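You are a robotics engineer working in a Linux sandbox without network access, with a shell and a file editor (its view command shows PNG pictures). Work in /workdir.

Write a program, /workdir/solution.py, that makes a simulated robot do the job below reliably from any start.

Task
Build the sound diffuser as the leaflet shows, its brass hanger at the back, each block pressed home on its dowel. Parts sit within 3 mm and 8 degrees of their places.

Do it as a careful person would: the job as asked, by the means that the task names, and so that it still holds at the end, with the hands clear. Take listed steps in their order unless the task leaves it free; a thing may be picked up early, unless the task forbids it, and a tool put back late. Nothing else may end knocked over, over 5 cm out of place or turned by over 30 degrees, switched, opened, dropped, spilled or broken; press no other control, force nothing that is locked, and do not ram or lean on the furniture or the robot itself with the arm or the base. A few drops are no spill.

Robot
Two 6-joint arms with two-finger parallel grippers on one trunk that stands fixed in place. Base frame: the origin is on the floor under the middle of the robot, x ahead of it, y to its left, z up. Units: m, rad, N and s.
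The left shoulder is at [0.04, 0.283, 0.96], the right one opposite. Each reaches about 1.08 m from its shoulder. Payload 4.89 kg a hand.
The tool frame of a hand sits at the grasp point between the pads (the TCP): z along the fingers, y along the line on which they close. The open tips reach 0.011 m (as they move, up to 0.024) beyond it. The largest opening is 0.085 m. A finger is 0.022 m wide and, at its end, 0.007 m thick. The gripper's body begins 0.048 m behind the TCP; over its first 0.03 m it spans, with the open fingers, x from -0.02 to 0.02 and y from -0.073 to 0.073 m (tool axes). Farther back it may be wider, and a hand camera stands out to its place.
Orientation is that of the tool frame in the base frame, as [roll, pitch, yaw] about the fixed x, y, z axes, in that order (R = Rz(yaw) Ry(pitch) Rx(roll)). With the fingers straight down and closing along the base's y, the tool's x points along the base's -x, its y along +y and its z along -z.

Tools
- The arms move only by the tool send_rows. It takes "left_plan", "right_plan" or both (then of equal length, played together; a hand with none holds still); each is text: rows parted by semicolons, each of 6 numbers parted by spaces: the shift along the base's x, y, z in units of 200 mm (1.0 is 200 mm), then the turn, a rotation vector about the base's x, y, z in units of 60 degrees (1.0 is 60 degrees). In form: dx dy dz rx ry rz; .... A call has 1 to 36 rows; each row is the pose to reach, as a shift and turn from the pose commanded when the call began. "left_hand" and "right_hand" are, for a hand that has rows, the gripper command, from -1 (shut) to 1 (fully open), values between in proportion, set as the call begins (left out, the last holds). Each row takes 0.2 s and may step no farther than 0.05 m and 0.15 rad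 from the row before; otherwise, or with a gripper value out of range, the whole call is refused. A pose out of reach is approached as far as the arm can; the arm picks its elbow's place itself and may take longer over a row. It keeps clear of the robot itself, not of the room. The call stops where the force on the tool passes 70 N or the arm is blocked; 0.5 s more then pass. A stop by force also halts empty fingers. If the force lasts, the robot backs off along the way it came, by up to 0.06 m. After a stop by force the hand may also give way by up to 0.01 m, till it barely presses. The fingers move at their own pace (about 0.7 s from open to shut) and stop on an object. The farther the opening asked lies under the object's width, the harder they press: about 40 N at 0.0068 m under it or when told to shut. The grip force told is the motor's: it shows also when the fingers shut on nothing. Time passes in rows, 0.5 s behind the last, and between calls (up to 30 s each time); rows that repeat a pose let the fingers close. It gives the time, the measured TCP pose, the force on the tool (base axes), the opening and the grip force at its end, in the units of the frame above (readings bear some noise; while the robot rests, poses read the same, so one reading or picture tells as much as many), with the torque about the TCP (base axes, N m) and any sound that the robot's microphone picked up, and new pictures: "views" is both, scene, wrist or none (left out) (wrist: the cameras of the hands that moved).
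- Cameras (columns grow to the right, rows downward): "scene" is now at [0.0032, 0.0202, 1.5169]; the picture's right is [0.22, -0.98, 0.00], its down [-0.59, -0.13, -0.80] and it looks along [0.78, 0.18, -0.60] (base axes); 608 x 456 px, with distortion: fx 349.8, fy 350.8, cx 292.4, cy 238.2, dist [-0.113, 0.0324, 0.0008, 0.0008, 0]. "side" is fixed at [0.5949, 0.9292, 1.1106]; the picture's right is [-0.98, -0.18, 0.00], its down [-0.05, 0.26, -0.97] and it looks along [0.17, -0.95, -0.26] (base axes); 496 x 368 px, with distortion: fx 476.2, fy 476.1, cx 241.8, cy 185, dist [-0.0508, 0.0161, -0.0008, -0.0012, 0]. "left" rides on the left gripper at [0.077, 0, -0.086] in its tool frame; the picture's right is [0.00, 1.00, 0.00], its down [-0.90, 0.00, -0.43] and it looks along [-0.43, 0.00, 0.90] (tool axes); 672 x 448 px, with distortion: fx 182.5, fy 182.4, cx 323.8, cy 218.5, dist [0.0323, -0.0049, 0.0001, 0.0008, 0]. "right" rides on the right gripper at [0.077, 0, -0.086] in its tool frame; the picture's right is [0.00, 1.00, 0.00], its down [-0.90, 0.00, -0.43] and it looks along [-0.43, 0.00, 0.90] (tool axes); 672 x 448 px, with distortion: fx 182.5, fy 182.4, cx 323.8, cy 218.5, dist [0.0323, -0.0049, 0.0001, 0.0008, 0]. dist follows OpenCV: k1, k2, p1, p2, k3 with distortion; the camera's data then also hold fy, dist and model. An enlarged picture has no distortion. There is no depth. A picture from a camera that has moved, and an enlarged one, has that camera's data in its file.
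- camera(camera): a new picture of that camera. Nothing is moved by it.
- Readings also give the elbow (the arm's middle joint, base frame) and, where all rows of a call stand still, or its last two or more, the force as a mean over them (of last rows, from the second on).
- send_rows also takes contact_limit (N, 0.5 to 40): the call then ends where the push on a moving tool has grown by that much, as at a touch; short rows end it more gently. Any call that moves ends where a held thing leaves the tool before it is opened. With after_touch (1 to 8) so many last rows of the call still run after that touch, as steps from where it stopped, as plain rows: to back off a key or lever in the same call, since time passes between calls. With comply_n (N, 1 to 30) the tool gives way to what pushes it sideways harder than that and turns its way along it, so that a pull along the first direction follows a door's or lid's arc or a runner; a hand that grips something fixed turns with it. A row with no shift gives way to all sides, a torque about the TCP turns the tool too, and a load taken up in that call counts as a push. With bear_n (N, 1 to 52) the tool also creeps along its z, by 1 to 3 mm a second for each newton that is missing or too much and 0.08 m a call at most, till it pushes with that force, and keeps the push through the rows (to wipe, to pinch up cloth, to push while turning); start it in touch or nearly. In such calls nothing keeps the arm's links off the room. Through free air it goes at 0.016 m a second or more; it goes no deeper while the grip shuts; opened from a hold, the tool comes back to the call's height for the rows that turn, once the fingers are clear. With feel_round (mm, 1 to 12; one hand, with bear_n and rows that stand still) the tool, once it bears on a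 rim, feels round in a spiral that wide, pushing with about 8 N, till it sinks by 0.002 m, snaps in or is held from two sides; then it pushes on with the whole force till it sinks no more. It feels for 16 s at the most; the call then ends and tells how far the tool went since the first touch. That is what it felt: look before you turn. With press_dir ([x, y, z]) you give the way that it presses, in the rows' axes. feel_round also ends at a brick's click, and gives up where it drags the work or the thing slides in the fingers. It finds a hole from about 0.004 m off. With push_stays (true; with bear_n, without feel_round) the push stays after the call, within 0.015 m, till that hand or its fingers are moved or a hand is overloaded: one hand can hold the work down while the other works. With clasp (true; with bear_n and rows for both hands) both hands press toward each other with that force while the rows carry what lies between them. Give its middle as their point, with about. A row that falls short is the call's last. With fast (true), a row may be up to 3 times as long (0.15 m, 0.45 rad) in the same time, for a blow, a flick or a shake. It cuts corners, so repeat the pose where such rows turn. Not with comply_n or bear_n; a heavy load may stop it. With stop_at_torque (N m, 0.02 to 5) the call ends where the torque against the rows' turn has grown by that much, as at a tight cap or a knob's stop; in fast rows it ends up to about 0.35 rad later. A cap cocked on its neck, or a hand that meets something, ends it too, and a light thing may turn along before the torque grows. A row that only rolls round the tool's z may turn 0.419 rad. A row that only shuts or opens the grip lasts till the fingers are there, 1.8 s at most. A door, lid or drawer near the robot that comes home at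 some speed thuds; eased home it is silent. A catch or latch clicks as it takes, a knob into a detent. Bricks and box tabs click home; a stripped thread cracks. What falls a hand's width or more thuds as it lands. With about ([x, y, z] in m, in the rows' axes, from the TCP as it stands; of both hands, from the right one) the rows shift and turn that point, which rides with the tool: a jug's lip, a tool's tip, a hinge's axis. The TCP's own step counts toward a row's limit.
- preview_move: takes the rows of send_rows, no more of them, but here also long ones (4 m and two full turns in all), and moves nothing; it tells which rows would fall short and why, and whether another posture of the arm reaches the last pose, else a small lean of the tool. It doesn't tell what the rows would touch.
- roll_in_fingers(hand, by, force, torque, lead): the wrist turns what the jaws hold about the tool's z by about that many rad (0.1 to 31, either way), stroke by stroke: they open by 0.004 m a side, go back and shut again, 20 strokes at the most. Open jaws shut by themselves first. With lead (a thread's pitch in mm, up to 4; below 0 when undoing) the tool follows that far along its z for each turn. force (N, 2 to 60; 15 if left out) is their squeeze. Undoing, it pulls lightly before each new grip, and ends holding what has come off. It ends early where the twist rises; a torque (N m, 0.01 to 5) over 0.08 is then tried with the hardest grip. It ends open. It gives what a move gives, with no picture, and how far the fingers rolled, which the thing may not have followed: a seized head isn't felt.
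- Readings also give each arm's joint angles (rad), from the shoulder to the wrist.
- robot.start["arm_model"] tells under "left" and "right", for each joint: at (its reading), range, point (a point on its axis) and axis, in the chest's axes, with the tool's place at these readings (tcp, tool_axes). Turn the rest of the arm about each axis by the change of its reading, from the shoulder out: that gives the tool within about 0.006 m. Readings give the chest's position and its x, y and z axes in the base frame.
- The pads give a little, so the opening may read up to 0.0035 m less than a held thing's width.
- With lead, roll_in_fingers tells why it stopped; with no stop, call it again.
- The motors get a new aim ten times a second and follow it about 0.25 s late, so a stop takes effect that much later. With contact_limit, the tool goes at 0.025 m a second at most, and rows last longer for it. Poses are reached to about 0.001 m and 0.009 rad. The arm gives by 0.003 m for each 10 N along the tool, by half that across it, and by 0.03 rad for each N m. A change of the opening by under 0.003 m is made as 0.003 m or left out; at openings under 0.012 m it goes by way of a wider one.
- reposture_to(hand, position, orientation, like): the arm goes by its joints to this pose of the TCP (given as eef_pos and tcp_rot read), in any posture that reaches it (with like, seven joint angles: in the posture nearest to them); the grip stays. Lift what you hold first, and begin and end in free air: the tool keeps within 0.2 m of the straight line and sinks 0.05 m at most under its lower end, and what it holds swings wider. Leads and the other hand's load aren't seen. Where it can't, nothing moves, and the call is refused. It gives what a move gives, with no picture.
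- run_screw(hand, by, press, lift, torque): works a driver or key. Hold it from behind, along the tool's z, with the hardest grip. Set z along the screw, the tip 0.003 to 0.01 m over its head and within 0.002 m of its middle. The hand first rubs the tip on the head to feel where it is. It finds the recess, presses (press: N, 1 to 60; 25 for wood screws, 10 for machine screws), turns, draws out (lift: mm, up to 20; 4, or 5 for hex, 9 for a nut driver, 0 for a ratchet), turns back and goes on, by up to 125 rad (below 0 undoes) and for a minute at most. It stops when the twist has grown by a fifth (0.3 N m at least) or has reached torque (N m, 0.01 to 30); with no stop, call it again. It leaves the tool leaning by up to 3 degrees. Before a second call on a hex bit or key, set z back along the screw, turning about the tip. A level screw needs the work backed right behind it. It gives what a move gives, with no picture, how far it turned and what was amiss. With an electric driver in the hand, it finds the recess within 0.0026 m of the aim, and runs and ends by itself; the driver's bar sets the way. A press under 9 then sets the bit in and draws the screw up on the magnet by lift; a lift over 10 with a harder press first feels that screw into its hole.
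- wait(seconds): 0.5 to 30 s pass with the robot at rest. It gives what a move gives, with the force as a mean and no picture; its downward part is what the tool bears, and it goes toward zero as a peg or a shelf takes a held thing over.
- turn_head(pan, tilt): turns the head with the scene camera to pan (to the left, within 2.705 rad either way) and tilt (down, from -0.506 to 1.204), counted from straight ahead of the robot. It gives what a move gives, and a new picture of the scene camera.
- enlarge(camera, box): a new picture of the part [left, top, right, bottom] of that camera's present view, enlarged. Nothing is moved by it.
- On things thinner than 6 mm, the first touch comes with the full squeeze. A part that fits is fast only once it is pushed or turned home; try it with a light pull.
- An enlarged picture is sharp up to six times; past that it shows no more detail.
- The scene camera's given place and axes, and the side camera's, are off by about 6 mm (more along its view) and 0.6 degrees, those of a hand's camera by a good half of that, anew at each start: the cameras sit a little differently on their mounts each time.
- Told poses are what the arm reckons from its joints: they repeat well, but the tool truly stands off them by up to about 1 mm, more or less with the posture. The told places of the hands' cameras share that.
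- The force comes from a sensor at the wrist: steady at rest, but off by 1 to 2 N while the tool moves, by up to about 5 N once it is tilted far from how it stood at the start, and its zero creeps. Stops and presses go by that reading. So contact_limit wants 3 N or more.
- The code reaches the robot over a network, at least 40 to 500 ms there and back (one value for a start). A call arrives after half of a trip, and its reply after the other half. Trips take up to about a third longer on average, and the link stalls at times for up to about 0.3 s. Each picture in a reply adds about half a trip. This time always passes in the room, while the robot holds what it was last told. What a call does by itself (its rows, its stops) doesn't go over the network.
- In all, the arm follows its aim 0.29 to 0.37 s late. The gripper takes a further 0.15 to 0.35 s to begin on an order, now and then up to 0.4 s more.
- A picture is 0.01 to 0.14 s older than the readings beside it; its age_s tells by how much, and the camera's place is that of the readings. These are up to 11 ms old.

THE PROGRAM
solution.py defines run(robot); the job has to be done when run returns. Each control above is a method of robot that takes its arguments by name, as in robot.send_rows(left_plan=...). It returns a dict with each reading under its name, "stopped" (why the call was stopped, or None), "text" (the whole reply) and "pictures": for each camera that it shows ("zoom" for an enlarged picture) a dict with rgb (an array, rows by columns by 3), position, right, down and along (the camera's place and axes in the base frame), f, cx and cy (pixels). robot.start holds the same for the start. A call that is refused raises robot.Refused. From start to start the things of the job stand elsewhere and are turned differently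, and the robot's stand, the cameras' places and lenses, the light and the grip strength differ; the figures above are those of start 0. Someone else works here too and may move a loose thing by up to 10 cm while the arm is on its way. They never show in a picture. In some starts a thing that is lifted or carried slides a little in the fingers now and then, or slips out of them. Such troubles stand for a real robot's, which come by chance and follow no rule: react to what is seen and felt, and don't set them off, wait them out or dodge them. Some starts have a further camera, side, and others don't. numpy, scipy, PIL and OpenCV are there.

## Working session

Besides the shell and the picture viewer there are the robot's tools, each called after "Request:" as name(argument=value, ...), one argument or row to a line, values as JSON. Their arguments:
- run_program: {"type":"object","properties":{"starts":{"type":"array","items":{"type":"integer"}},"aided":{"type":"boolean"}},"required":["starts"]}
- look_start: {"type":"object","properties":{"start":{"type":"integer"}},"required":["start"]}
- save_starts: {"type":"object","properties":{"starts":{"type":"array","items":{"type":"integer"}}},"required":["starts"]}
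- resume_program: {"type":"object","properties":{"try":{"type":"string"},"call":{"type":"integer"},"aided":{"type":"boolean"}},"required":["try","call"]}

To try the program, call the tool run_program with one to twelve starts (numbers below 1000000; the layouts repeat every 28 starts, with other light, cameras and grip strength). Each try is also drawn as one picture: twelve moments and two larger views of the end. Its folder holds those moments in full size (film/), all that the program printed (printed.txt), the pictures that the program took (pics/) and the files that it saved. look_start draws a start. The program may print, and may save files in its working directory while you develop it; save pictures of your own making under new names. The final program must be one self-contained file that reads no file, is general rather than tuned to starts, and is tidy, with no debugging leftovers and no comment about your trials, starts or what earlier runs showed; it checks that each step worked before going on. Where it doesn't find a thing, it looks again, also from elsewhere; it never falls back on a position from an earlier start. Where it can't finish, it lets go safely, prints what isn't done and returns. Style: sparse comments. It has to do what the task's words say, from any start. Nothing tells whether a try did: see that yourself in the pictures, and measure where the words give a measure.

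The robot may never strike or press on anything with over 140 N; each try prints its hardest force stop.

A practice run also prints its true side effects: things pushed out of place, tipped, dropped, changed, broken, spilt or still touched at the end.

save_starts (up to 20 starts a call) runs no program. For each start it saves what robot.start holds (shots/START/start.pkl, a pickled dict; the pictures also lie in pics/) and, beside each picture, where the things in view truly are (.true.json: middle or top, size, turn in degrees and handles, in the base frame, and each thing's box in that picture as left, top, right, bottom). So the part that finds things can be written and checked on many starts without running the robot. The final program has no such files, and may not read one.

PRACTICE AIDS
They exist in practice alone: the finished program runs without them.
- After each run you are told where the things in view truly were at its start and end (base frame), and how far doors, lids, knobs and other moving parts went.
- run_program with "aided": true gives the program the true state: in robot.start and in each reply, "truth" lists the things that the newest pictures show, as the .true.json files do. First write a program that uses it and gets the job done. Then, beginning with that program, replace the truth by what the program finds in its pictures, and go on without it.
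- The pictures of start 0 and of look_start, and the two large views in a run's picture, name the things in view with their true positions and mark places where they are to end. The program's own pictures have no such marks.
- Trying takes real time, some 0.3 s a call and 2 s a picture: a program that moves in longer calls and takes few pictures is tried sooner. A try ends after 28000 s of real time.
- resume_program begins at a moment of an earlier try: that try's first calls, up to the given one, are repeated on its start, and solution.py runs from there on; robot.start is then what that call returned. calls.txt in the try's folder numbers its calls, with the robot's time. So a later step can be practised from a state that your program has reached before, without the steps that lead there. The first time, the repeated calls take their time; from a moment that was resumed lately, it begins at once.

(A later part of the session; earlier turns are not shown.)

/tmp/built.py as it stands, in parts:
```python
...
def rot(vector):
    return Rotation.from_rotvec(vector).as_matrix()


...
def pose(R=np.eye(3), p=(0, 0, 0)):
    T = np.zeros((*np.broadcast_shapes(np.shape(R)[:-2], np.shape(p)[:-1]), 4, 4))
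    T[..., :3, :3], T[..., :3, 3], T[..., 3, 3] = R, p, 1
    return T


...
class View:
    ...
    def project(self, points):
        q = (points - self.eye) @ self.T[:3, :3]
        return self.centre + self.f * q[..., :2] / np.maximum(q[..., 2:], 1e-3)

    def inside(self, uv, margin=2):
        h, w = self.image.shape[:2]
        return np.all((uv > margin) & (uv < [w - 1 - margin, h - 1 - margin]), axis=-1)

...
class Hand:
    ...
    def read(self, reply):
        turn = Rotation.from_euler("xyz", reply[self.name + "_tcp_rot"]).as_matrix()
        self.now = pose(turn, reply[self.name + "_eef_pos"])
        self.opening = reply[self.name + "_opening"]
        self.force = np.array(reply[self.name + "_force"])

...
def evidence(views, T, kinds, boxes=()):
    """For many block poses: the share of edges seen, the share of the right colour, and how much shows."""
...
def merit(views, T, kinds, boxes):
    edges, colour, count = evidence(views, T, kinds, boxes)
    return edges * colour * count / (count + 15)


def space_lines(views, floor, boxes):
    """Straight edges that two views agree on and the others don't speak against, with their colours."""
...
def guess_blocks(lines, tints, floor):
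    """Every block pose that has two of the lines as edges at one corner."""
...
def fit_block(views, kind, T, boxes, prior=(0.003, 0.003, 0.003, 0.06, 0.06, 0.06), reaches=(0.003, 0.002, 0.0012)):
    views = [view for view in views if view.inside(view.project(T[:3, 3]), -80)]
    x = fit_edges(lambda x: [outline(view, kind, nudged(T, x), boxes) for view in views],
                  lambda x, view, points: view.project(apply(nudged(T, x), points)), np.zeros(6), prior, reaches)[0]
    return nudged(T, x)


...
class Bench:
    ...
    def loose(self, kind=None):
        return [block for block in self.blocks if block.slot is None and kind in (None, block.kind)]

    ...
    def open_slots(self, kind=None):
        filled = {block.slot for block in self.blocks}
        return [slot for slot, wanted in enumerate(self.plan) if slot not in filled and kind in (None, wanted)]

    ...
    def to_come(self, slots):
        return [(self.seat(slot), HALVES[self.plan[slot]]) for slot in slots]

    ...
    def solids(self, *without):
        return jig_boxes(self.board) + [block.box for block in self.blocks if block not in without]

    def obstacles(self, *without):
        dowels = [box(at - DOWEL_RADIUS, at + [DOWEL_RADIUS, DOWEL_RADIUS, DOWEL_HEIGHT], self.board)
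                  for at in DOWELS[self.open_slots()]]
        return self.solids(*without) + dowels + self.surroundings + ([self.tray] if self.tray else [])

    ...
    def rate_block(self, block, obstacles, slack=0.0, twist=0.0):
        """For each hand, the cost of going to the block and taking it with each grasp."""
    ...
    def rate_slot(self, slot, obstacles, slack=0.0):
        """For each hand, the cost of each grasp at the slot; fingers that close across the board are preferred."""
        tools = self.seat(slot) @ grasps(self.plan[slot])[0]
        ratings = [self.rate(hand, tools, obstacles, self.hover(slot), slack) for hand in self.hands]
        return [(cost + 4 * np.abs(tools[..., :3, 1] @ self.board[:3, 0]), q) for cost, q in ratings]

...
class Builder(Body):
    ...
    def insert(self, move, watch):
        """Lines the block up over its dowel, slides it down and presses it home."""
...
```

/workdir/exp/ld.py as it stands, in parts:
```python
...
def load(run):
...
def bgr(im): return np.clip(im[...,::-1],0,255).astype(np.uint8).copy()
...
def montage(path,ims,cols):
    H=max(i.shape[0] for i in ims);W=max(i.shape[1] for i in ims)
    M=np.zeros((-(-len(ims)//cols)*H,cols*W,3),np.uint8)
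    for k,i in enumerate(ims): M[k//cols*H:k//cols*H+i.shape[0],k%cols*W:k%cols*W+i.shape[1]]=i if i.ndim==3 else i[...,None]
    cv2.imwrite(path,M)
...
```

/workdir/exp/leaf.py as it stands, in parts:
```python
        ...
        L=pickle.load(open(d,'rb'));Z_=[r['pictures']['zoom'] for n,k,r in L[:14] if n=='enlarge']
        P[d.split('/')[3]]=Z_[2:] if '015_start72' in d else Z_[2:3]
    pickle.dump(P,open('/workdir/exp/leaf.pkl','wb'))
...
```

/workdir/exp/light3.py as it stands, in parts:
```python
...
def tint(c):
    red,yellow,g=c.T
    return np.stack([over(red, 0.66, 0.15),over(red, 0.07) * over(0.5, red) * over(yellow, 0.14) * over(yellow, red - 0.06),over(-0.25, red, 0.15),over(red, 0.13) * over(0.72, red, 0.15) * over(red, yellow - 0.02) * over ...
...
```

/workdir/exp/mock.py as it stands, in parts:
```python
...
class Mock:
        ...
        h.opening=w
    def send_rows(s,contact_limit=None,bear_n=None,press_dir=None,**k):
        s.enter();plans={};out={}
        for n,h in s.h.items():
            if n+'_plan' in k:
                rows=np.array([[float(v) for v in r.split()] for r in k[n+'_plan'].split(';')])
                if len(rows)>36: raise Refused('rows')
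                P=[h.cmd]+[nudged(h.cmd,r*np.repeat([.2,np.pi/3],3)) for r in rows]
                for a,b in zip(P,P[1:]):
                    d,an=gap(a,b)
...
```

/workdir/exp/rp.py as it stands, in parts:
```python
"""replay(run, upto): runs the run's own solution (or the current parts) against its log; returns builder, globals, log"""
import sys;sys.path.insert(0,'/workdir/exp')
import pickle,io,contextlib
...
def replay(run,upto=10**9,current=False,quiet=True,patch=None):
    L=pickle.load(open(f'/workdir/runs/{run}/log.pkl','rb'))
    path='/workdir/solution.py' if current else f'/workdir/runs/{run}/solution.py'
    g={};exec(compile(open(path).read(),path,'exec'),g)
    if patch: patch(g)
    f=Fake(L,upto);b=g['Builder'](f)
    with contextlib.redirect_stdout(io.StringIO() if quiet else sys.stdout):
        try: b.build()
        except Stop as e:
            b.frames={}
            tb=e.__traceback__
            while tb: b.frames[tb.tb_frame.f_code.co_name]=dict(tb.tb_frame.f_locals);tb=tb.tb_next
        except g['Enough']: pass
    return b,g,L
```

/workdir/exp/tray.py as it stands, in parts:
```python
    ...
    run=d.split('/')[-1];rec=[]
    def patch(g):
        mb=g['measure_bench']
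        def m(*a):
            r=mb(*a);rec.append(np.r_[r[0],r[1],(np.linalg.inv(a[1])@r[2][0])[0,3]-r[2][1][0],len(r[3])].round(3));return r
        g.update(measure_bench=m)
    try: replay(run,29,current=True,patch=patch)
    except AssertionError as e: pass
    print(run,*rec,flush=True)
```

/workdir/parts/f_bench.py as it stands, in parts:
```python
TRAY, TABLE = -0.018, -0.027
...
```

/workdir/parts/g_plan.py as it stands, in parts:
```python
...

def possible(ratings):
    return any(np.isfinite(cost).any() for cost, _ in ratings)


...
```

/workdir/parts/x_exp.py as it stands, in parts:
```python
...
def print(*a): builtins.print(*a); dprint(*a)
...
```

Request:
run_program(
  starts=[72,57,58,59,60,62,63,64],
)

```text
start 72: the program ran to its end; ended at 1532 s after 706 calls; force stops 0; side effects: none; picture: runs/017_start72/film.png
truly, at the start (base frame, m): diffuser block middle [0.783, 0.03, 0.779], turned -86.0 degrees; diffuser block middle [0.972, -0.098, 0.773], turned -155.0 degrees; diffuser block middle [0.783, 0.1, 0.769], turned -90.0 degrees; diffuser block middle [0.852, -0.075, 0.789], turned -90.0 degrees; diffuser block middle [0.783, -0.04, 0.779], turned -91.0 degrees; diffuser block middle [0.852, -0.215, 0.789], turned -89.0 degrees; diffuser block middle [0.703, 0.409, 0.76], turned -68.0 degrees; diffuser block middle [0.946, 0.253, 0.773], turned -15.0 degrees; diffuser block middle [0.852, 0.258, 0.773], turned -119.0 degrees; diffuser block middle [0.922, 0.391, 0.773], turned 110.0 degrees; diffuser block middle [0.709, 0.196, 0.76], turned -38.0 degrees; diffuser block middle [0.852, -0.145, 0.789], turned -92.0 degrees; diffuser block middle [0.783, -0.11, 0.779], turned -93.0 degrees; diffuser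 block middle [0.778, 0.269, 0.769], turned -136.0 degrees; diffuser block middle [0.852, 0.345, 0.789], turned -91.0 degrees; diffuser block middle [0.971, -0.162, 0.773], turned -136.0 degrees
truly, at the end (base frame, m): diffuser block middle [0.961, 0.099, 0.797], turned -90.0 degrees; diffuser block middle [0.972, -0.099, 0.773], turned -152.0 degrees; diffuser block middle [0.881, 0.099, 0.787], turned -90.0 degrees; diffuser block middle [1.001, 0.099, 0.807], turned -1.0 degrees; diffuser block middle [1.001, 0.139, 0.797], turned 0.0 degrees; diffuser block middle [0.852, -0.215, 0.789], turned -89.0 degrees; diffuser block middle [0.921, 0.139, 0.787], turned -90.0 degrees; diffuser block middle [0.782, 0.223, 0.773], turned -2.0 degrees; diffuser block middle [0.881, 0.179, 0.797], turned 180.0 degrees; diffuser block middle [0.922, 0.39, 0.773], turned 102.0 degrees; diffuser block middle [1.001, 0.019, 0.787], turned -90.0 degrees; diffuser block middle [0.852, -0.145, 0.789], turned -92.0 degrees; diffuser block middle [0.881, 0.019, 0.797], turned 0.0 degrees; diffuser block middle [0.961, 0.059, 0.787], turned 180.0 degrees; diffuser block middle [0.852, 0.345, 0.789], turned -91.0 degrees; diffuser block middle [0.971, -0.163, 0.773], turned -131.0 degrees
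no way was found to take a teal block; looking again
no way was found to take a teal block; looking again
no way was found to take a teal block; looking again
no way was found to take a teal block; looking again
no way was found to take a teal block; looking again
no way was found to take a teal block; looking again
no way was found to take a teal block; looking again
no way was found to take a teal block; looking again
no way was found to take a teal block; looking again
no way was found to take a teal block; looking again
no way was found to take a teal block; looking again
no way was found to take a teal block; looking again
Not done: 9 blocks aren't placed, 0 weren't heard to snap home.
clock 1531.5 cpu 349.25741706

start 57: the program ran to its end; ended at 648 s after 300 calls; force stops 0; side effects: none; picture: runs/017_start57/film.png
truly, at the start (base frame, m): diffuser block middle [0.783, -0.02, 0.779], turned -86.0 degrees; diffuser block middle [0.921, -0.125, 0.799], turned -92.0 degrees; diffuser block middle [0.753, 0.056, 0.767], turned 7.0 degrees; diffuser block middle [0.852, -0.125, 0.789], turned -90.0 degrees; diffuser block middle [0.713, -0.053, 0.764], turned 173.0 degrees; diffuser block middle [0.852, -0.265, 0.789], turned -89.0 degrees; diffuser block middle [0.767, 0.404, 0.766], turned -93.0 degrees; diffuser block middle [0.921, 0.225, 0.799], turned -88.0 degrees; diffuser block middle [0.852, 0.225, 0.779], turned -87.0 degrees; diffuser block middle [0.921, 0.295, 0.799], turned -93.0 degrees; diffuser block middle [0.709, 0.182, 0.76], turned 166.0 degrees; diffuser block middle [0.852, -0.195, 0.789], turned -92.0 degrees; diffuser block middle [0.731, -0.154, 0.764], turned 94.0 degrees; diffuser block middle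 [0.736, 0.294, 0.76], turned -180.0 degrees; diffuser block middle [0.842, 0.326, 0.773], turned -58.0 degrees; diffuser block middle [0.916, -0.23, 0.773], turned 84.0 degrees
truly, at the end (base frame, m): diffuser block middle [1.001, 0.09, 0.797], turned -90.0 degrees; diffuser block middle [0.921, -0.03, 0.817], turned -90.0 degrees; diffuser block middle [0.921, 0.09, 0.787], turned 90.0 degrees; diffuser block middle [0.961, 0.09, 0.807], turned -90.0 degrees; diffuser block middle [0.961, 0.05, 0.797], turned -180.0 degrees; diffuser block middle [0.961, -0.03, 0.807], turned -90.0 degrees; diffuser block middle [0.881, 0.05, 0.787], turned -90.0 degrees; diffuser block middle [1.001, 0.13, 0.817], turned 0.0 degrees; diffuser block middle [0.921, 0.01, 0.797], turned -90.0 degrees; diffuser block middle [0.881, 0.09, 0.817], turned -90.0 degrees; diffuser block middle [0.961, 0.01, 0.787], turned 90.0 degrees; diffuser block middle [1.001, 0.05, 0.807], turned -89.0 degrees; diffuser block middle [0.881, 0.13, 0.797], turned 180.0 degrees; diffuser block middle [0.961, 0.13, 0.787], turned 90.0 degrees; diffuser block middle [0.881, 0.01, 0.807], turned -180.0 degrees; diffuser block middle [1.001, 0.01, 0.817], turned -180.0 degrees
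a teal block doesn't show where it was; looking again
Done: all blocks are pressed home.
clock 647.6 cpu 34.252611138

start 58: the program ran to its end; ended at 915 s after 435 calls; force stops 0; side effects: none; picture: runs/017_start58/film.png
truly, at the start (base frame, m): diffuser block middle [0.663, 0.021, 0.764], turned -158.0 degrees; diffuser block middle [0.871, -0.075, 0.799], turned -92.0 degrees; diffuser block middle [0.754, 0.086, 0.769], turned 9.0 degrees; diffuser block middle [0.799, -0.089, 0.773], turned 12.0 degrees; diffuser block middle [0.733, -0.04, 0.779], turned -91.0 degrees; diffuser block middle [0.82, -0.211, 0.773], turned 116.0 degrees; diffuser block middle [0.657, 0.466, 0.76], turned -71.0 degrees; diffuser block middle [0.884, 0.29, 0.773], turned 167.0 degrees; diffuser block middle [0.802, 0.275, 0.779], turned -87.0 degrees; diffuser block middle [0.871, 0.345, 0.799], turned -93.0 degrees; diffuser block middle [0.737, 0.293, 0.769], turned -152.0 degrees; diffuser block middle [0.802, -0.145, 0.789], turned -92.0 degrees; diffuser block middle [0.673, -0.138, 0.764], turned 115.0 degrees; diffuser block middle [0.652, 0.352, 0.76], turned 48.0 degrees; diffuser block middle [0.797, 0.388, 0.773], turned -5.0 degrees; diffuser block middle [0.871, -0.145, 0.799], turned -93.0 degrees
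truly, at the end (base frame, m): diffuser block middle [0.871, 0.059, 0.797], turned 179.0 degrees; diffuser block middle [0.951, 0.059, 0.817], turned -90.0 degrees; diffuser block middle [0.911, 0.179, 0.787], turned 0.0 degrees; diffuser block middle [0.871, 0.179, 0.807], turned 180.0 degrees; diffuser block middle [0.951, 0.139, 0.797], turned -91.0 degrees; diffuser block middle [0.951, 0.099, 0.807], turned -180.0 degrees; diffuser block middle [0.871, 0.139, 0.787], turned -90.0 degrees; diffuser block middle [0.871, 0.099, 0.817], turned 180.0 degrees; diffuser block middle [0.831, 0.179, 0.797], turned -91.0 degrees; diffuser block middle [0.951, 0.179, 0.817], turned -90.0 degrees; diffuser block middle [0.911, 0.059, 0.787], turned 180.0 degrees; diffuser block middle [0.911, 0.139, 0.807], turned -90.0 degrees; diffuser block middle [0.911, 0.099, 0.797], turned 179.0 degrees; diffuser block middle [0.951, 0.019, 0.787], turned 0.0 degrees; diffuser block middle [0.831, 0.059, 0.807], turned 180.0 degrees; diffuser block middle [0.871, 0.019, 0.817], turned -90.0 degrees
the fingers didn't get hold of a red block; looking again
a move was stopped (stopped in row 6 (right hand): the held thing left the tool; the commanded pose is now the measured one); looking again
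a move was stopped (stopped in row 10 (right hand): the held thing left the tool; the commanded pose is now the measured one); looking again
a natural block wouldn't go onto its dowel; looking again
a move was stopped (stopped in row 6 (left hand): the held thing left the tool; the commanded pose is now the measured one); looking again
Done: all blocks are pressed home.
clock 915.2 cpu 65.222320663

start 59: the program ran to its end; ended at 670 s after 311 calls; force stops 0; side effects: none; picture: runs/017_start59/film.png
truly, at the start (base frame, m): diffuser block middle [0.778, -0.093, 0.773], turned 119.0 degrees; diffuser block middle [0.921, -0.125, 0.799], turned -92.0 degrees; diffuser block middle [0.812, 0.026, 0.769], turned -150.0 degrees; diffuser block middle [0.858, -0.116, 0.773], turned 138.0 degrees; diffuser block middle [0.706, -0.114, 0.764], turned 110.0 degrees; diffuser block middle [0.893, -0.261, 0.773], turned -46.0 degrees; diffuser block middle [0.746, 0.325, 0.765], turned 7.0 degrees; diffuser block middle [0.921, 0.225, 0.799], turned -88.0 degrees; diffuser block middle [0.852, 0.225, 0.779], turned -87.0 degrees; diffuser block middle [0.921, 0.295, 0.799], turned -93.0 degrees; diffuser block middle [0.783, 0.19, 0.769], turned -90.0 degrees; diffuser block middle [0.852, -0.195, 0.789], turned -92.0 degrees; diffuser block middle [0.783, -0.16, 0.779], turned -93.0 degrees; diffuser block middle [0.717, 0.265, 0.76], turned -105.0 degrees; diffuser block middle [0.845, 0.317, 0.773], turned 104.0 degrees; diffuser block middle [0.993, -0.167, 0.773], turned 43.0 degrees
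truly, at the end (base frame, m): diffuser block middle [0.921, 0.009, 0.797], turned -179.0 degrees; diffuser block middle [0.921, -0.031, 0.817], turned -90.0 degrees; diffuser block middle [1.001, -0.031, 0.787], turned -91.0 degrees; diffuser block middle [1.001, 0.049, 0.807], turned -180.0 degrees; diffuser block middle [0.961, 0.049, 0.797], turned 180.0 degrees; diffuser block middle [0.961, 0.089, 0.807], turned 180.0 degrees; diffuser block middle [0.881, 0.049, 0.787], turned -90.0 degrees; diffuser block middle [0.881, 0.089, 0.817], turned -90.0 degrees; diffuser block middle [0.881, 0.129, 0.797], turned -90.0 degrees; diffuser block middle [1.001, 0.129, 0.817], turned -90.0 degrees; diffuser block middle [0.961, 0.009, 0.787], turned -180.0 degrees; diffuser block middle [0.961, -0.031, 0.807], turned -90.0 degrees; diffuser block middle [1.001, 0.089, 0.797], turned 0.0 degrees; diffuser block middle [0.961, 0.129, 0.787], turned 180.0 degrees; diffuser block middle [0.881, 0.009, 0.807], turned -180.0 degrees; diffuser block middle [1.001, 0.009, 0.817], turned 180.0 degrees
a red block doesn't show where it was; looking again
Done: all blocks are pressed home.
clock 669.5 cpu 40.540183047

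start 60: the program ran to its end; ended at 731 s after 291 calls; force stops 0; side effects: none; picture: runs/017_start60/film.png
truly, at the start (base frame, m): diffuser block middle [0.783, 0.03, 0.779], turned -86.0 degrees; diffuser block middle [0.937, -0.078, 0.773], turned 146.0 degrees; diffuser block middle [0.783, 0.1, 0.769], turned -90.0 degrees; diffuser block middle [0.852, -0.075, 0.789], turned -90.0 degrees; diffuser block middle [0.783, -0.04, 0.779], turned -91.0 degrees; diffuser block middle [0.852, -0.215, 0.789], turned -89.0 degrees; diffuser block middle [0.72, 0.477, 0.76], turned 1.0 degrees; diffuser block middle [0.921, 0.275, 0.799], turned -88.0 degrees; diffuser block middle [0.852, 0.275, 0.779], turned -87.0 degrees; diffuser block middle [0.929, 0.33, 0.773], turned 8.0 degrees; diffuser block middle [0.701, 0.174, 0.76], turned -111.0 degrees; diffuser block middle [0.89, -0.157, 0.773], turned -88.0 degrees; diffuser block middle [0.727, -0.106, 0.764], turned 50.0 degrees; diffuser block middle [0.717, 0.288, 0.76], turned 136.0 degrees; diffuser block middle [0.852, 0.345, 0.789], turned -91.0 degrees; diffuser block middle [0.959, -0.191, 0.773], turned 71.0 degrees
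truly, at the end (base frame, m): diffuser block middle [1.001, 0.139, 0.797], turned -90.0 degrees; diffuser block middle [0.921, 0.099, 0.817], turned 90.0 degrees; diffuser block middle [0.881, 0.099, 0.787], turned -90.0 degrees; diffuser block middle [1.001, 0.099, 0.807], turned 0.0 degrees; diffuser block middle [0.961, 0.099, 0.797], turned -90.0 degrees; diffuser block middle [0.921, 0.179, 0.807], turned 0.0 degrees; diffuser block middle [0.961, 0.179, 0.787], turned -90.0 degrees; diffuser block middle [1.001, 0.179, 0.817], turned -90.0 degrees; diffuser block middle [0.881, 0.179, 0.797], turned -90.0 degrees; diffuser block middle [0.881, 0.139, 0.817], turned -180.0 degrees; diffuser block middle [1.001, 0.019, 0.787], turned -180.0 degrees; diffuser block middle [0.881, 0.059, 0.807], turned 179.0 degrees; diffuser block middle [0.881, 0.019, 0.797], turned 180.0 degrees; diffuser block middle [0.961, 0.059, 0.787], turned 90.0 degrees; diffuser block middle [0.961, 0.139, 0.807], turned -90.0 degrees; diffuser block middle [0.921, 0.019, 0.817], turned -180.0 degrees
a red block doesn't show where it was; looking again
Done: all blocks are pressed home.
clock 730.4 cpu 34.734245951

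start 62: the program ran to its end; ended at 654 s after 308 calls; force stops 0; side effects: none; picture: runs/017_start62/film.png
truly, at the start (base frame, m): diffuser block middle [0.733, 0.03, 0.779], turned -86.0 degrees; diffuser block middle [0.893, -0.073, 0.773], turned 157.0 degrees; diffuser block middle [0.733, 0.1, 0.769], turned -90.0 degrees; diffuser block middle [0.802, -0.075, 0.789], turned -90.0 degrees; diffuser block middle [0.677, -0.033, 0.764], turned 150.0 degrees; diffuser block middle [0.849, -0.214, 0.773], turned 60.0 degrees; diffuser block middle [0.652, 0.329, 0.76], turned -72.0 degrees; diffuser block middle [0.871, 0.275, 0.799], turned -88.0 degrees; diffuser block middle [0.802, 0.275, 0.779], turned -87.0 degrees; diffuser block middle [0.871, 0.345, 0.799], turned -93.0 degrees; diffuser block middle [0.703, 0.241, 0.767], turned 71.0 degrees; diffuser block middle [0.802, -0.145, 0.789], turned -92.0 degrees; diffuser block middle [0.668, -0.104, 0.764], turned 178.0 degrees; diffuser block middle [0.742, 0.301, 0.769], turned 86.0 degrees; diffuser block middle [0.802, 0.345, 0.789], turned -91.0 degrees; diffuser block middle [0.871, -0.145, 0.799], turned -93.0 degrees
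truly, at the end (base frame, m): diffuser block middle [0.95, 0.139, 0.797], turned -90.0 degrees; diffuser block middle [0.83, 0.14, 0.817], turned 180.0 degrees; diffuser block middle [0.95, 0.019, 0.787], turned 180.0 degrees; diffuser block middle [0.871, 0.18, 0.807], turned 0.0 degrees; diffuser block middle [0.91, 0.1, 0.797], turned 180.0 degrees; diffuser block middle [0.83, 0.06, 0.807], turned 180.0 degrees; diffuser block middle [0.83, 0.1, 0.787], turned -90.0 degrees; diffuser block middle [0.87, 0.1, 0.817], turned -90.0 degrees; diffuser block middle [0.831, 0.18, 0.797], turned -90.0 degrees; diffuser block middle [0.951, 0.179, 0.817], turned -90.0 degrees; diffuser block middle [0.91, 0.06, 0.787], turned 0.0 degrees; diffuser block middle [0.91, 0.02, 0.807], turned -90.0 degrees; diffuser block middle [0.87, 0.06, 0.797], turned 180.0 degrees; diffuser block middle [0.87, 0.14, 0.787], turned 90.0 degrees; diffuser block middle [0.91, 0.14, 0.807], turned 180.0 degrees; diffuser block middle [0.87, 0.02, 0.817], turned -90.0 degrees
a move was stopped (stopped in row 8 (left hand): the held thing left the tool; the commanded pose is now the measured one); looking again
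Done: all blocks are pressed home.
clock 653.9 cpu 40.148607668

start 63: the program ran to its end; ended at 602 s after 288 calls; force stops 0; side effects: none; picture: runs/017_start63/film.png
truly, at the start (base frame, m): diffuser block middle [0.751, -0.085, 0.771], turned 180.0 degrees; diffuser block middle [0.921, -0.175, 0.799], turned -92.0 degrees; diffuser block middle [0.783, 0.0, 0.769], turned -90.0 degrees; diffuser block middle [0.852, -0.175, 0.789], turned -90.0 degrees; diffuser block middle [0.783, -0.14, 0.779], turned -91.0 degrees; diffuser block middle [0.854, -0.302, 0.773], turned 85.0 degrees; diffuser block middle [0.723, 0.286, 0.76], turned -84.0 degrees; diffuser block middle [0.937, 0.187, 0.773], turned -27.0 degrees; diffuser block middle [0.852, 0.175, 0.779], turned -87.0 degrees; diffuser block middle [0.938, 0.259, 0.773], turned 161.0 degrees; diffuser block middle [0.783, 0.14, 0.769], turned -90.0 degrees; diffuser block middle [0.852, -0.245, 0.789], turned -92.0 degrees; diffuser block middle [0.737, -0.197, 0.769], turned 180.0 degrees; diffuser block middle [0.71, 0.164, 0.76], turned -119.0 degrees; diffuser block middle [0.82, 0.241, 0.773], turned -135.0 degrees; diffuser block middle [0.926, -0.282, 0.773], turned -61.0 degrees
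truly, at the end (base frame, m): diffuser block middle [0.921, -0.04, 0.797], turned -180.0 degrees; diffuser block middle [0.921, 0.0, 0.817], turned -90.0 degrees; diffuser block middle [0.921, 0.04, 0.787], turned -90.0 degrees; diffuser block middle [0.961, 0.04, 0.807], turned -90.0 degrees; diffuser block middle [0.961, 0.0, 0.797], turned -90.0 degrees; diffuser block middle [0.881, -0.04, 0.807], turned 180.0 degrees; diffuser block middle [0.881, 0.0, 0.787], turned 180.0 degrees; diffuser block middle [0.921, -0.08, 0.817], turned 180.0 degrees; diffuser block middle [1.001, 0.04, 0.797], turned -90.0 degrees; diffuser block middle [1.001, -0.04, 0.817], turned -180.0 degrees; diffuser block middle [0.961, 0.08, 0.787], turned -90.0 degrees; diffuser block middle [0.961, -0.08, 0.807], turned -180.0 degrees; diffuser block middle [0.881, 0.08, 0.797], turned -180.0 degrees; diffuser block middle [0.961, -0.04, 0.787], turned -180.0 degrees; diffuser block middle [1.001, 0.0, 0.807], turned -180.0 degrees; diffuser block middle [0.881, 0.04, 0.817], turned 180.0 degrees
a red block doesn't show where it was; looking again
Done: all blocks are pressed home.
clock 601.8 cpu 36.395350775

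start 64: the program ran to its end; ended at 734 s after 336 calls; force stops 0; side effects: none; picture: runs/017_start64/film.png
truly, at the start (base frame, m): diffuser block middle [0.751, 0.07, 0.771], turned 180.0 degrees; diffuser block middle [0.921, -0.025, 0.799], turned -92.0 degrees; diffuser block middle [0.783, 0.15, 0.769], turned -90.0 degrees; diffuser block middle [0.852, -0.025, 0.789], turned -90.0 degrees; diffuser block middle [0.783, 0.01, 0.779], turned -91.0 degrees; diffuser block middle [0.852, -0.165, 0.789], turned -89.0 degrees; diffuser block middle [0.714, 0.446, 0.76], turned -134.0 degrees; diffuser block middle [0.921, 0.325, 0.799], turned -88.0 degrees; diffuser block middle [0.851, 0.301, 0.773], turned -86.0 degrees; diffuser block middle [0.921, 0.395, 0.799], turned -93.0 degrees; diffuser block middle [0.707, 0.248, 0.76], turned -22.0 degrees; diffuser block middle [0.905, -0.134, 0.773], turned 3.0 degrees; diffuser block middle [0.783, -0.06, 0.779], turned -93.0 degrees; diffuser block middle [0.785, 0.312, 0.769], turned 91.0 degrees; diffuser block middle [0.836, 0.386, 0.773], turned -61.0 degrees; diffuser block middle [0.995, -0.059, 0.773], turned 18.0 degrees
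truly, at the end (base frame, m): diffuser block middle [1.001, 0.189, 0.797], turned -180.0 degrees; diffuser block middle [1.0, 0.109, 0.817], turned -90.0 degrees; diffuser block middle [0.921, 0.189, 0.787], turned 180.0 degrees; diffuser block middle [1.0, 0.149, 0.807], turned -90.0 degrees; diffuser block middle [0.881, 0.229, 0.797], turned -90.0 degrees; diffuser block middle [0.96, 0.069, 0.807], turned -90.0 degrees; diffuser block middle [0.961, 0.229, 0.787], turned 180.0 degrees; diffuser block middle [0.92, 0.149, 0.817], turned -90.0 degrees; diffuser block middle [0.92, 0.109, 0.797], turned -180.0 degrees; diffuser block middle [0.92, 0.069, 0.817], turned -180.0 degrees; diffuser block middle [0.96, 0.109, 0.787], turned -90.0 degrees; diffuser block middle [0.88, 0.109, 0.807], turned 180.0 degrees; diffuser block middle [0.96, 0.149, 0.797], turned -90.0 degrees; diffuser block middle [1.0, 0.069, 0.787], turned 0.0 degrees; diffuser block middle [0.921, 0.229, 0.807], turned -180.0 degrees; diffuser block middle [0.881, 0.189, 0.817], turned 180.0 degrees
a red block doesn't show where it was; looking again
a move was stopped (stopped in row 5 (left hand): the held thing left the tool; the commanded pose is now the measured one); looking again
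a move was stopped (stopped in row 4 (left hand): the held thing left the tool; the commanded pose is now the measured one); looking again
Done: all blocks are pressed home.
clock 734.2 cpu 42.765987125
```

```bash
cd /workdir; grep -E "MOVE|known|looking|caught|board moved" runs/017_start72/debug.txt | cut -c1-190 | head -60; ls runs/017_start72 runs/017_start72/film
```

```text
  #25   35 known [5 5 5 5] [5 5 5 4]
  #44   76 known [0 0 0 1] [5 5 5 4]
  #63  118 known [0 0 0 1] [5 5 5 4]
#68  143 MOVE red at [0.709  0.1962 0.7601] z[-0. -0.  1.] c46.0 left slot 4 cost 6.3 tw 0.0 | lean  38 head   52 cam und -> lean  38 head   -0 cam und
#79  167 MOVE red at [0.7819 0.1692 0.7695] z[ 0.01 -0.01  1.  ] c48.0 left slot 5 cost 3.6 tw 0.0 | lean   7 head    2 cam und -> lean   8 head   -0 cam und
#89  187 MOVE red at [0.7778 0.268  0.7693] z[0.   0.01 1.  ] c56.0 left slot 8 cost 5.0 tw 0.0 | lean  30 head   44 cam und -> lean  30 head   -0 cam und
#100  208 MOVE red at [0.7031 0.4092 0.7601] z[-0.    0.01  1.  ] c37.9 left slot 11 cost 4.1 tw 0.0 | lean   8 head   18 cam und -> lean   8 head   -0 cam und
#110  229 MOVE red at [0.782  0.099  0.7696] z[0. 0. 1.] c50.0 left slot 17 cost 2.2 tw 0.0 | lean   0 head -129 cam top -> lean   0 head    0 cam und
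#120  246 MOVE brown at [0.9453 0.252  0.7737] z[ 0.97 -0.26  0.  ] c9.9 left slot None cost 18.2 tw -0.62 | lean   0 head -102 cam und -> lean   0 head    0 cam und
#128  264 MOVE natural at [ 0.7816 -0.0404  0.7793] z[ 0.02 -0.    1.  ] c52.0 left slot 1 cost 3.0 tw 0.0 | lean  22 head  -93 cam und -> lean  23 head   -0 cam und
#139  286 MOVE natural at [0.7816 0.0294 0.7801] z[ 0.02 -0.    1.  ] c38.0 left slot 7 cost 4.0 tw 0.0 | lean  14 head    4 cam und -> lean  15 head   -0 cam und
#149  307 MOVE natural at [ 0.7359 -0.1914  0.7708] z[-0.7   0.71 -0.12] c16.3 left slot 13 cost 8.6 tw 0.0 | lean  45 head  -37 cam und -> lean  52 head   -0 cam top
#160  332 MOVE natural at [0.8511 0.2572 0.7736] z[-0.5  -0.87  0.01] c34.0 left slot 15 cost 8.1 tw 0.0 | lean  30 head   60 cam top -> lean  60 head   -0 cam und
#171  356 MOVE natural at [ 0.7818 -0.11    0.7797] z[ 0.01 -0.    1.  ] c56.0 right slot 19 cost 6.5 tw 0.0 | lean  15 head  -95 cam und -> lean  15 head   -0 cam und
#182  379 MOVE teal at [ 0.8504 -0.075   0.7898] z[ 0. -0.  1.] c46.0 left slot 2 cost 5.8 tw 0.0 | lean  45 head  -89 cam und -> lean  45 head   -0 cam und
no way was found to take a teal block; looking again
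  #211  435 known [0 0 0 2] [5 5 5 4]
  #230  472 known [0 0 0 1] [5 5 5 4]
  #249  513 known [0 0 0 1] [5 5 5 4]
no way was found to take a teal block; looking again
  #268  560 known [0 0 0 1] [5 5 5 4]
  #287  599 known [0 0 0 1] [5 5 5 4]
  #306  645 known [0 0 0 1] [5 5 5 4]
no way was found to take a teal block; looking again
  #325  693 known [0 0 0 1] [5 5 5 4]
  #344  733 known [0 0 0 1] [5 5 5 4]
  #363  773 known [0 0 0 1] [5 5 5 4]
no way was found to take a teal block; looking again
  #382  822 known [0 0 0 1] [5 5 5 4]
  #401  862 known [0 0 0 1] [5 5 5 4]
  #420  907 known [0 0 0 1] [5 5 5 4]
no way was found to take a teal block; looking again
  #439  954 known [0 0 0 1] [5 5 5 4]
  #458  991 known [0 0 0 1] [5 5 5 4]
  #477 1033 known [0 0 0 1] [5 5 5 4]
no way was found to take a teal block; looking again
  #496 1080 known [0 0 0 1] [5 5 5 4]
  #515 1116 known [0 0 0 1] [5 5 5 5]
no way was found to take a teal block; looking again
  #534 1161 known [0 0 0 1] [5 5 5 4]
  #553 1197 known [0 0 0 1] [5 5 5 4]
  #572 1237 known [0 0 0 1] [5 5 5 4]
no way was found to take a teal block; looking again
  #591 1286 known [0 0 0 1] [5 5 5 4]
  #610 1322 known [0 0 0 1] [5 5 5 4]
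  #629 1364 known [0 0 0 1] [5 5 5 4]
no way was found to take a teal block; looking again
  #648 1409 known [0 0 0 1] [5 5 5 4]
  #667 1446 known [0 0 0 1] [5 5 5 5]
no way was found to take a teal block; looking again
  #686 1488 known [0 0 0 0] [5 5 5 5]
no way was found to take a teal block; looking again
  #705 1523 known [0 0 0 0] [5 5 5 5]
no way was found to take a teal block; looking again
runs/017_start72:
calls.txt
debug.txt
film
film.png
log.pkl
pics
printed.txt
solution.py
world.pkl

runs/017_start72/film:
00_0s.png
01_35s.png
02_99s.png
03_160s.png
04_227s.png
05_323s.png
06_401s.png
07_619s.png
08_887s.png
09_1116s.png
10_1340s.png
11_1532s.png
```

View /workdir/runs/017_start72/film.png

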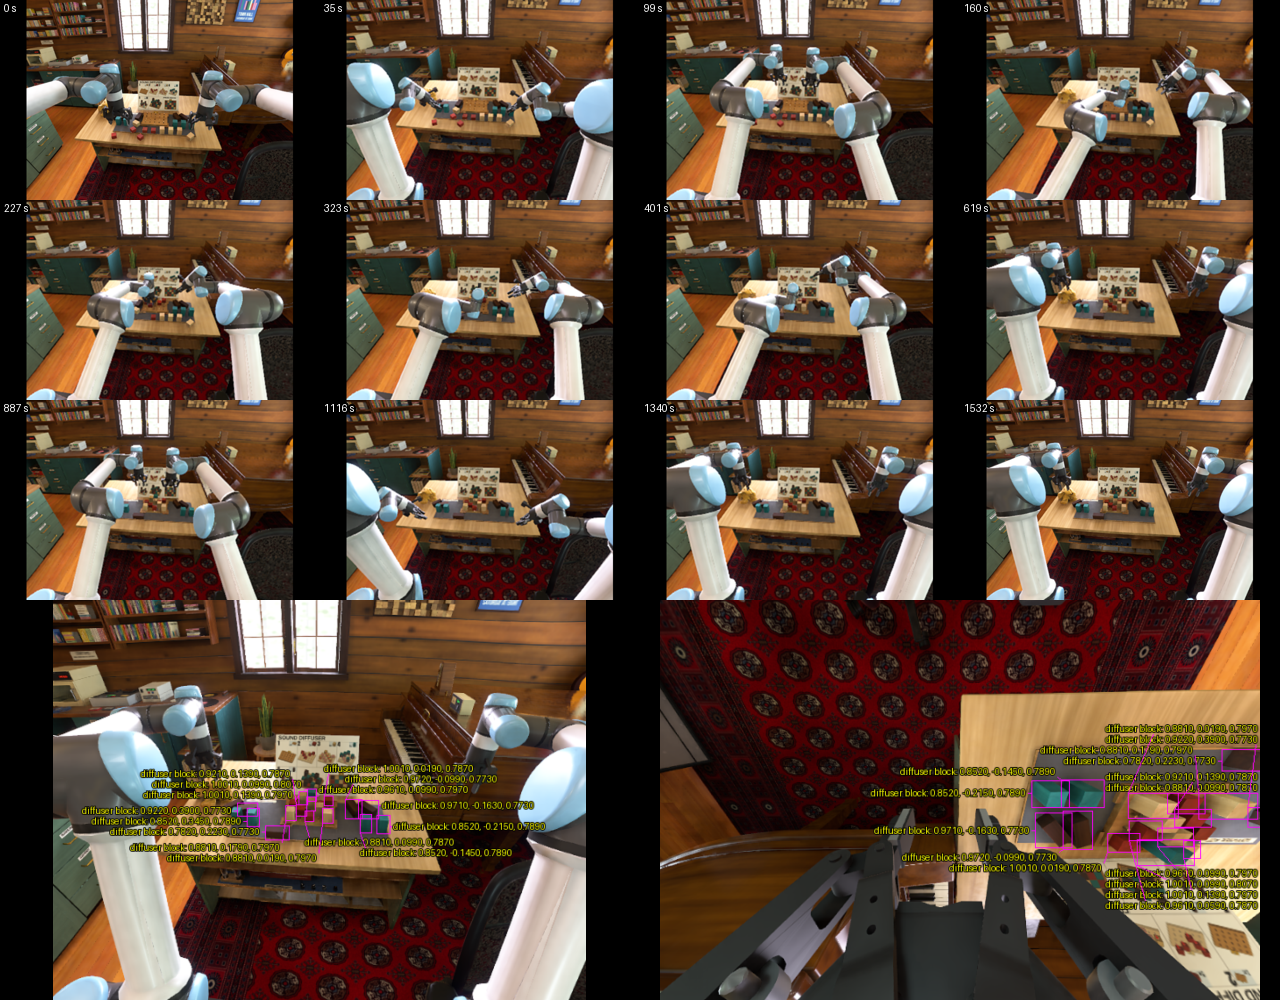

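```bash
cd /workdir && cat exp/plot.py | head -40; cat > exp/d72.py <<'E'
import sys;sys.path.insert(0,'/workdir/exp')
from rp import *
b,g,L=replay('017_start72',193)
B=b.bench
print(B.board[:3,3],B.tray[0][:3,3],B.tray[1])
for s in B.surroundings: print('sur',s[0][:3,3]-s[1],s[0][:3,3]+s[1])
for x in B.loose(): print(g['NAMES'][x.kind],x.place,x.T[:3,2],x.certainty)
pickle.dump(dict(B=B.board,blocks=[(x.kind,x.T,x.certainty,x.slot) for x in B.blocks],tray=B.tray,sur=B.surroundings,plan=B.plan),open('/tmp/w72.pkl','wb'))
possible=g['possible']
print('open',B.open_slots(2))
for x in B.loose(2): print(x.place,[np.min(c) for c,q in B.rate_block(x,B.obstacles(x))])
sl=B.open_slots(2)
for i,s in enumerate(sl): print(s,[np.min(c) for c,q in B.rate_slot(s,B.obstacles()+B.to_come(sl[:i]))],[np.min(c) for c,q in B.rate_slot(s,B.obstacles(*B.loose()))])
E
OMP_NUM_THREADS=1 python exp/d72.py
```

```text
import sys;sys.path.insert(0,'/workdir/exp')
from ld import *
COL=[(40,40,220),(150,200,230),(160,150,20),(30,60,100)]
def topview(B,blocks,low=None,high=None,extra=(),k=900,size=(380,800)):
    im=np.full((*size,3),245,np.uint8)
    def px(p):
        q=apply(inv(B),p); return np.stack([size[1]/2-q[...,1]*k,size[0]*0.3-q[...,0]*k],-1).astype(np.int32)
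    def hull(T,h,col,th=-1):
        cv2.drawContours(im,[cv2.convexHull(px(apply(T,CORNERS*h)))],0,col,th)
    if low is not None: hull(*box([*low,0],[*high,0],B),(200,200,200))
    for T,h in jig_boxes(B)[:5]: hull(T,h,(120,170,200),1)
    for i,(kind,T,*r) in sorted(enumerate(blocks),key=lambda e:e[1][1][2,3]):
        hull(T,HALVES[kind],COL[kind]); hull(T,HALVES[kind],(0,0,0),1)
        if abs(T[2,2])<.9 or T[2,2]<0: cv2.circle(im,tuple(px(apply(T,-HALVES[kind][2]*Z))),4,(0,255,0),-1)
        cv2.putText(im,str(i),tuple(px(T[:3,3])+[-6,4]),0,.4,(255,255,255) if kind!=1 else (0,0,0),1)
    for T,h in extra: hull(T,h,(255,0,255),1)
    return im
if __name__=='__main__':
    W=pickle.load(open('/workdir/exp/world.pkl','rb'))
    ims=[]
    for s,w in W.items():
        im=topview(w['B'],w['blocks'],w['low'],w['high'],[w['wall']]+w['clutter']);cv2.putText(im,f"{s} {w['B'][:2,3].round(2)}",(5,370),0,.6,(0,0,0),1);ims.append(im)
    montage('/workdir/pics/m.png',ims,2)
[0.9394 0.099  0.7717] [0.9004 0.0991 0.7492] [0.143  0.194  0.0045]
sur [ 0.1916  0.5901 -0.2283] [0.5016 2.1001 1.0217]
sur [ 0.1918  0.8188 -0.2283] [1.9418 2.0988 1.3717]
sur [ 0.1872 -1.8999 -0.2283] [ 0.4972 -0.3899  1.0217]
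sur [ 0.187  -1.9012 -0.2283] [ 1.937  -0.6212  1.3717]
sur [ 1.0994 -0.902   0.7447] [1.9394 1.098  1.0647]
sur [ 0.7733 -0.9017  0.7447] [ 1.9383 -0.1387  0.8247]
sur [ 0.8783 -0.9018  0.7447] [ 1.9383 -0.1118  0.8247]
sur [0.7755 0.3083 0.7447] [1.9405 1.0983 0.8247]
teal [0.8526 0.344  0.7903] [ 0.0133 -0.0047  0.9999] 60.0
teal [ 0.8507 -0.2146  0.7894] [ 0.0165 -0.0018  0.9999] 53.13684366660782
teal [0.8527 0.414  0.7901] [ 0.0225 -0.0067  0.9997] 46.0
teal [ 0.8508 -0.1449  0.7899] [0.0111 0.0023 0.9999] 56.0
brown [ 0.9693 -0.1621  0.7728] [-0.7226 -0.6912  0.0086] 21.352602227971037
brown [0.7816 0.2173 0.7727] [-0.0018 -1.      0.    ] 9.868833579711463
brown [0.9433 0.4615 0.7708] [-0.6606  0.7435 -0.1041] 6.0
brown [0.9227 0.3896 0.7732] [-0.3327  0.9429  0.0157] 0.0
open [6, 9, 10, 18]
[0.8526 0.344  0.7903] [np.float64(inf), np.float64(inf)]
[ 0.8507 -0.2146  0.7894] [np.float64(inf), np.float64(inf)]
[0.8527 0.414  0.7901] [np.float64(inf), np.float64(inf)]
[ 0.8508 -0.1449  0.7899] [np.float64(inf), np.float64(inf)]
6 [np.float64(8.673617379884035e-19), np.float64(inf)] [np.float64(8.673617379884035e-19), np.float64(inf)]
9 [np.float64(8.673617379884035e-19), np.float64(8.673617379884035e-19)] [np.float64(8.673617379884035e-19), np.float64(8.673617379884035e-19)]
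10 [np.float64(8.673617379884035e-19), np.float64(2.3260975799284846)] [np.float64(8.673617379884035e-19), np.float64(2.3260975799284846)]
18 [np.float64(8.673617379884035e-19), np.float64(8.673617379884035e-19)] [np.float64(8.673617379884035e-19), np.float64(8.673617379884035e-19)]
```

```bash
cd /workdir && cat > exp/d72b.py <<'E'
import sys;sys.path.insert(0,'/workdir/exp')
from rp import *
import cv2
from ld import bgr,draw,montage
b,g,L=replay('017_start72',26)
B=b.bench;views=b.frames['set_up']['views']
globals().update({k:v for k,v in g.items() if not k.startswith('__')})
T0=pose(rot(np.radians(-155)*Z)@rot(np.pi/2*Y),[0.972,-0.098,0.773])
best=None
for a in range(0,180,10):
    T=pose(rot(np.radians(a)*Z)@rot(np.pi/2*Y),[0.971,-0.098,0.773]);T=fit_block(views,3,T,B.solids())
    e=evidence(views,T[None],np.array([3]),B.solids())
    if best is None or e[0][0]>best[0]: best=(e[0][0],T,e)
T=best[1];print(T,best[2],merit(views,T[None],np.array([3]),B.solids()))
ims=[]
for v in views:
    e=evidence([v],T[None],np.array([3]),B.solids())
    uv=v.project(T[:3,3])
    if not v.inside(uv): continue
    print(v.hand and v.hand.name,e)
    im=bgr(v.image*1.3);r=int(0.09*v.f/np.linalg.norm(v.eye-T[:3,3]))
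    M=np.float32([[150/r,0,150-uv[0]*150/r],[0,150/r,150-uv[1]*150/r]]);ims.append(cv2.warpAffine(im,M,(300,300)))
    ims.append(cv2.warpAffine(bgr(np.repeat(v.tint[...,3:],3,-1)*255),M,(300,300)))
montage('/workdir/pics/m.png',ims,4)
for x in B.blocks:
    if x.kind==3: print(x.place,evidence(views,x.T[None],np.array([3]),B.solids(x)))
poses,kinds=guess_blocks(*space_lines(views,B.board[2,3]+TABLE,B.solids()),B.board[2,3]+TABLE)
near=(np.linalg.norm(poses[:,:3,3]-T[:3,3],axis=1)<0.012)&(kinds==3);print(near.sum(),np.sort(merit(views,poses[near],kinds[near],B.solids()))[::-1][:8])
E
OMP_NUM_THREADS=1 python exp/d72b.py
```

```text
[[ 0.013  -0.4729  0.881   0.9702]
 [-0.0119  0.881   0.473  -0.0981]
 [-0.9998 -0.0166  0.0058  0.7762]
 [ 0.      0.      0.      1.    ]] (array([0.6762]), array([0.5086]), array([122.])) [0.3063]
None (array([0.5911]), array([0.5333]), array([24.]))
None (array([0.4962]), array([0.4594]), array([11.]))
right (array([0.5099]), array([0.5861]), array([18.]))
right (array([0.4642]), array([0.7002]), array([12.]))
right (array([0.56]), array([0.3122]), array([21.]))
right (array([0.6926]), array([0.133]), array([21.]))
[ 0.9684 -0.1623  0.7775] (array([0.7515]), array([0.9266]), array([115.]))
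[0.9447 0.2521 0.7782] (array([0.7517]), array([0.9614]), array([147.]))
[0.9425 0.4612 0.7752] (array([0.7952]), array([0.8769]), array([70.]))
[0.9207 0.39   0.7786] (array([0.7772]), array([0.7055]), array([111.]))
23 [0.3033 0.2995 0.2924 0.283  0.2822 0.2822 0.269  0.2636]
```

View /workdir/pics/m.png

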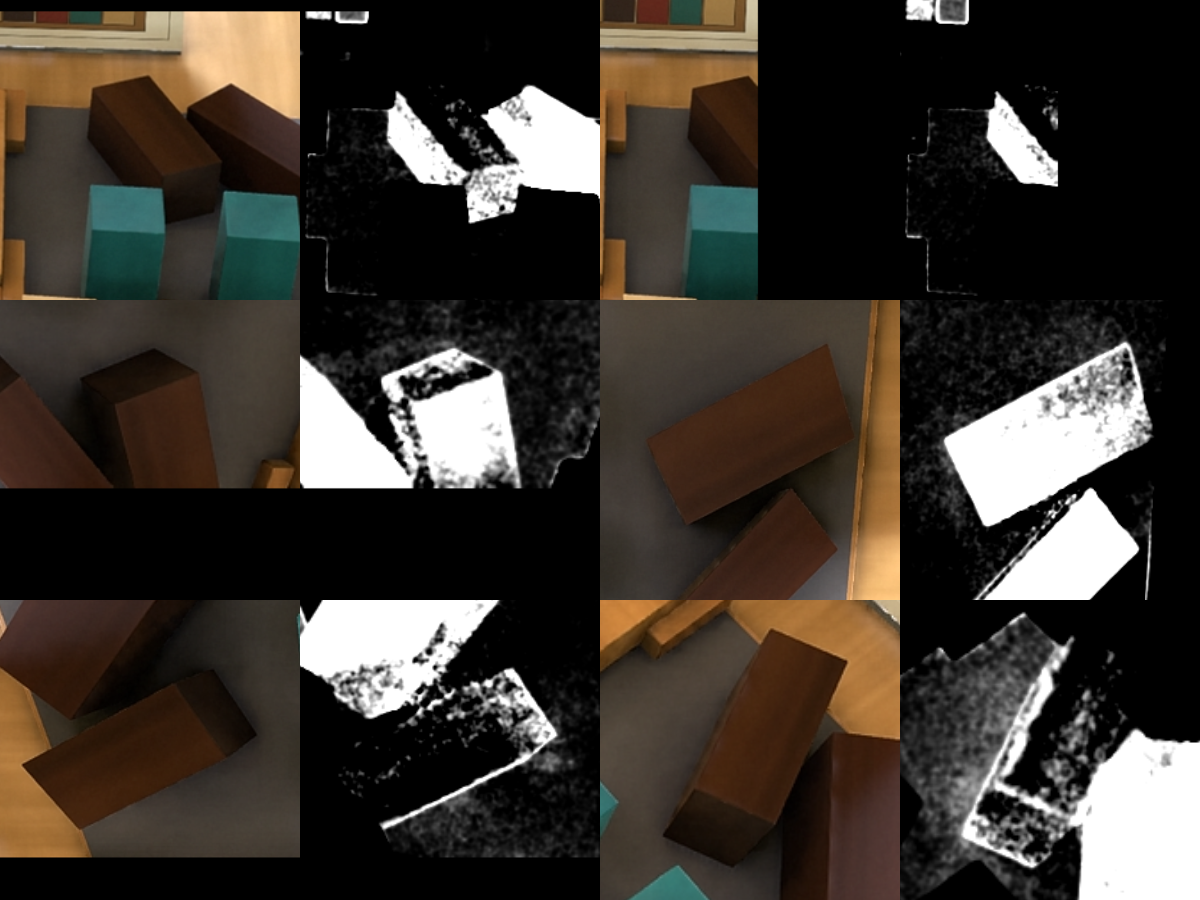

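```bash
cd /workdir && cat > exp/cols.py <<'E'
import sys;sys.path.insert(0,'/workdir/exp')
from rp import *
import glob,cv2,os
path='/workdir/exp/views.pkl'
out=pickle.load(open(path,'rb')) if os.path.exists(path) else {}
for d in sorted(glob.glob('/workdir/runs/01[3-9]_*')+glob.glob('/workdir/runs/0[2-9]?_*')):
    run=d.split('/')[-1]
    if run in out or run=='015_start72' or not os.path.exists(d+'/log.pkl'): continue
    L=pickle.load(open(d+'/log.pkl','rb'))
    n=next(i for i,(m,k,r) in enumerate(L) if k.get('contact_limit')==4)+2
    b,g,L=replay(run,n)
    views=b.frames['set_up']['views'][:13] if 'set_up' in b.frames else None
    if views is None:
        b,g,L=replay(run,n-1);views=b.frames['set_up']['views'][:13]
    B=b.bench
    out[run]=dict(board=B.board,blocks=[(x.kind,x.T) for x in B.blocks],views=[dict(image=v.image.astype(np.uint8),T=v.T,told=v.told,f=v.f,centre=v.centre,hidden=v.hidden,hand=v.hand and v.hand.name) for v in views])
    print(run,len(B.blocks),flush=True)
pickle.dump(out,open(path,'wb'))
E
OMP_NUM_THREADS=1 python exp/cols.py 2>&1 | grep -v Warn | tr '\n' ' '; ls -la exp/views.pkl; df -h /workdir | tail -1
```

```text
Traceback (most recent call last):   File "/workdir/exp/cols.py", line 12, in <module>     views=b.frames['set_up']['views'][:13] if 'set_up' in b.frames else None                                                           ^^^^^^^^ AttributeError: 'Builder' object has no attribute 'frames' /dev/vda        252G  5.9G   76G   8% /ls: cannot access 'exp/views.pkl': No such file or directory
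```

```bash
cd /workdir && python - <<'E'
s=open('exp/cols.py').read()
a=s.index("    n=next(");b=s.index("    B=b.bench")
s=s[:a]+'''    got=[]
    def patch(g):
        old=g['Builder'].settle
        def settle(self,sightings,views,felt=None):
            old(self,sightings,views,felt)
            if felt is not None: got.append(views[:13]);raise Stop
        g['Builder'].settle=settle
    b,g,L=replay(run,patch=patch);views=got[0]
'''+s[b:]
open('exp/cols.py','w').write(s)
E
OMP_NUM_THREADS=1 timeout 560 python exp/cols.py 2>&1 | grep -v Warn | tr '\n' ' '; ls -la exp/views.pkl
```

```text
013_start29 20 013_start30 20 013_start31 20 013_start34 20 013_start35 20 013_start37 20 013_start38 20 013_start39 20 013_start40 20 013_start42 20 013_start43 20 013_start44 20 014_start45 20 014_start47 20 014_start48 20 014_start49 20 014_start51 20 014_start52 20 014_start54 20 014_start55 20 015_start68 20 015_start75 20 015_start77 20 017_start57 20 017_start58 20 017_start59 20 017_start60 20 017_start62 20 017_start63 20 017_start64 20 017_start72 19 -rw-r--r-- 1 agent agent 359508742 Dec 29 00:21 exp/views.pkl
```

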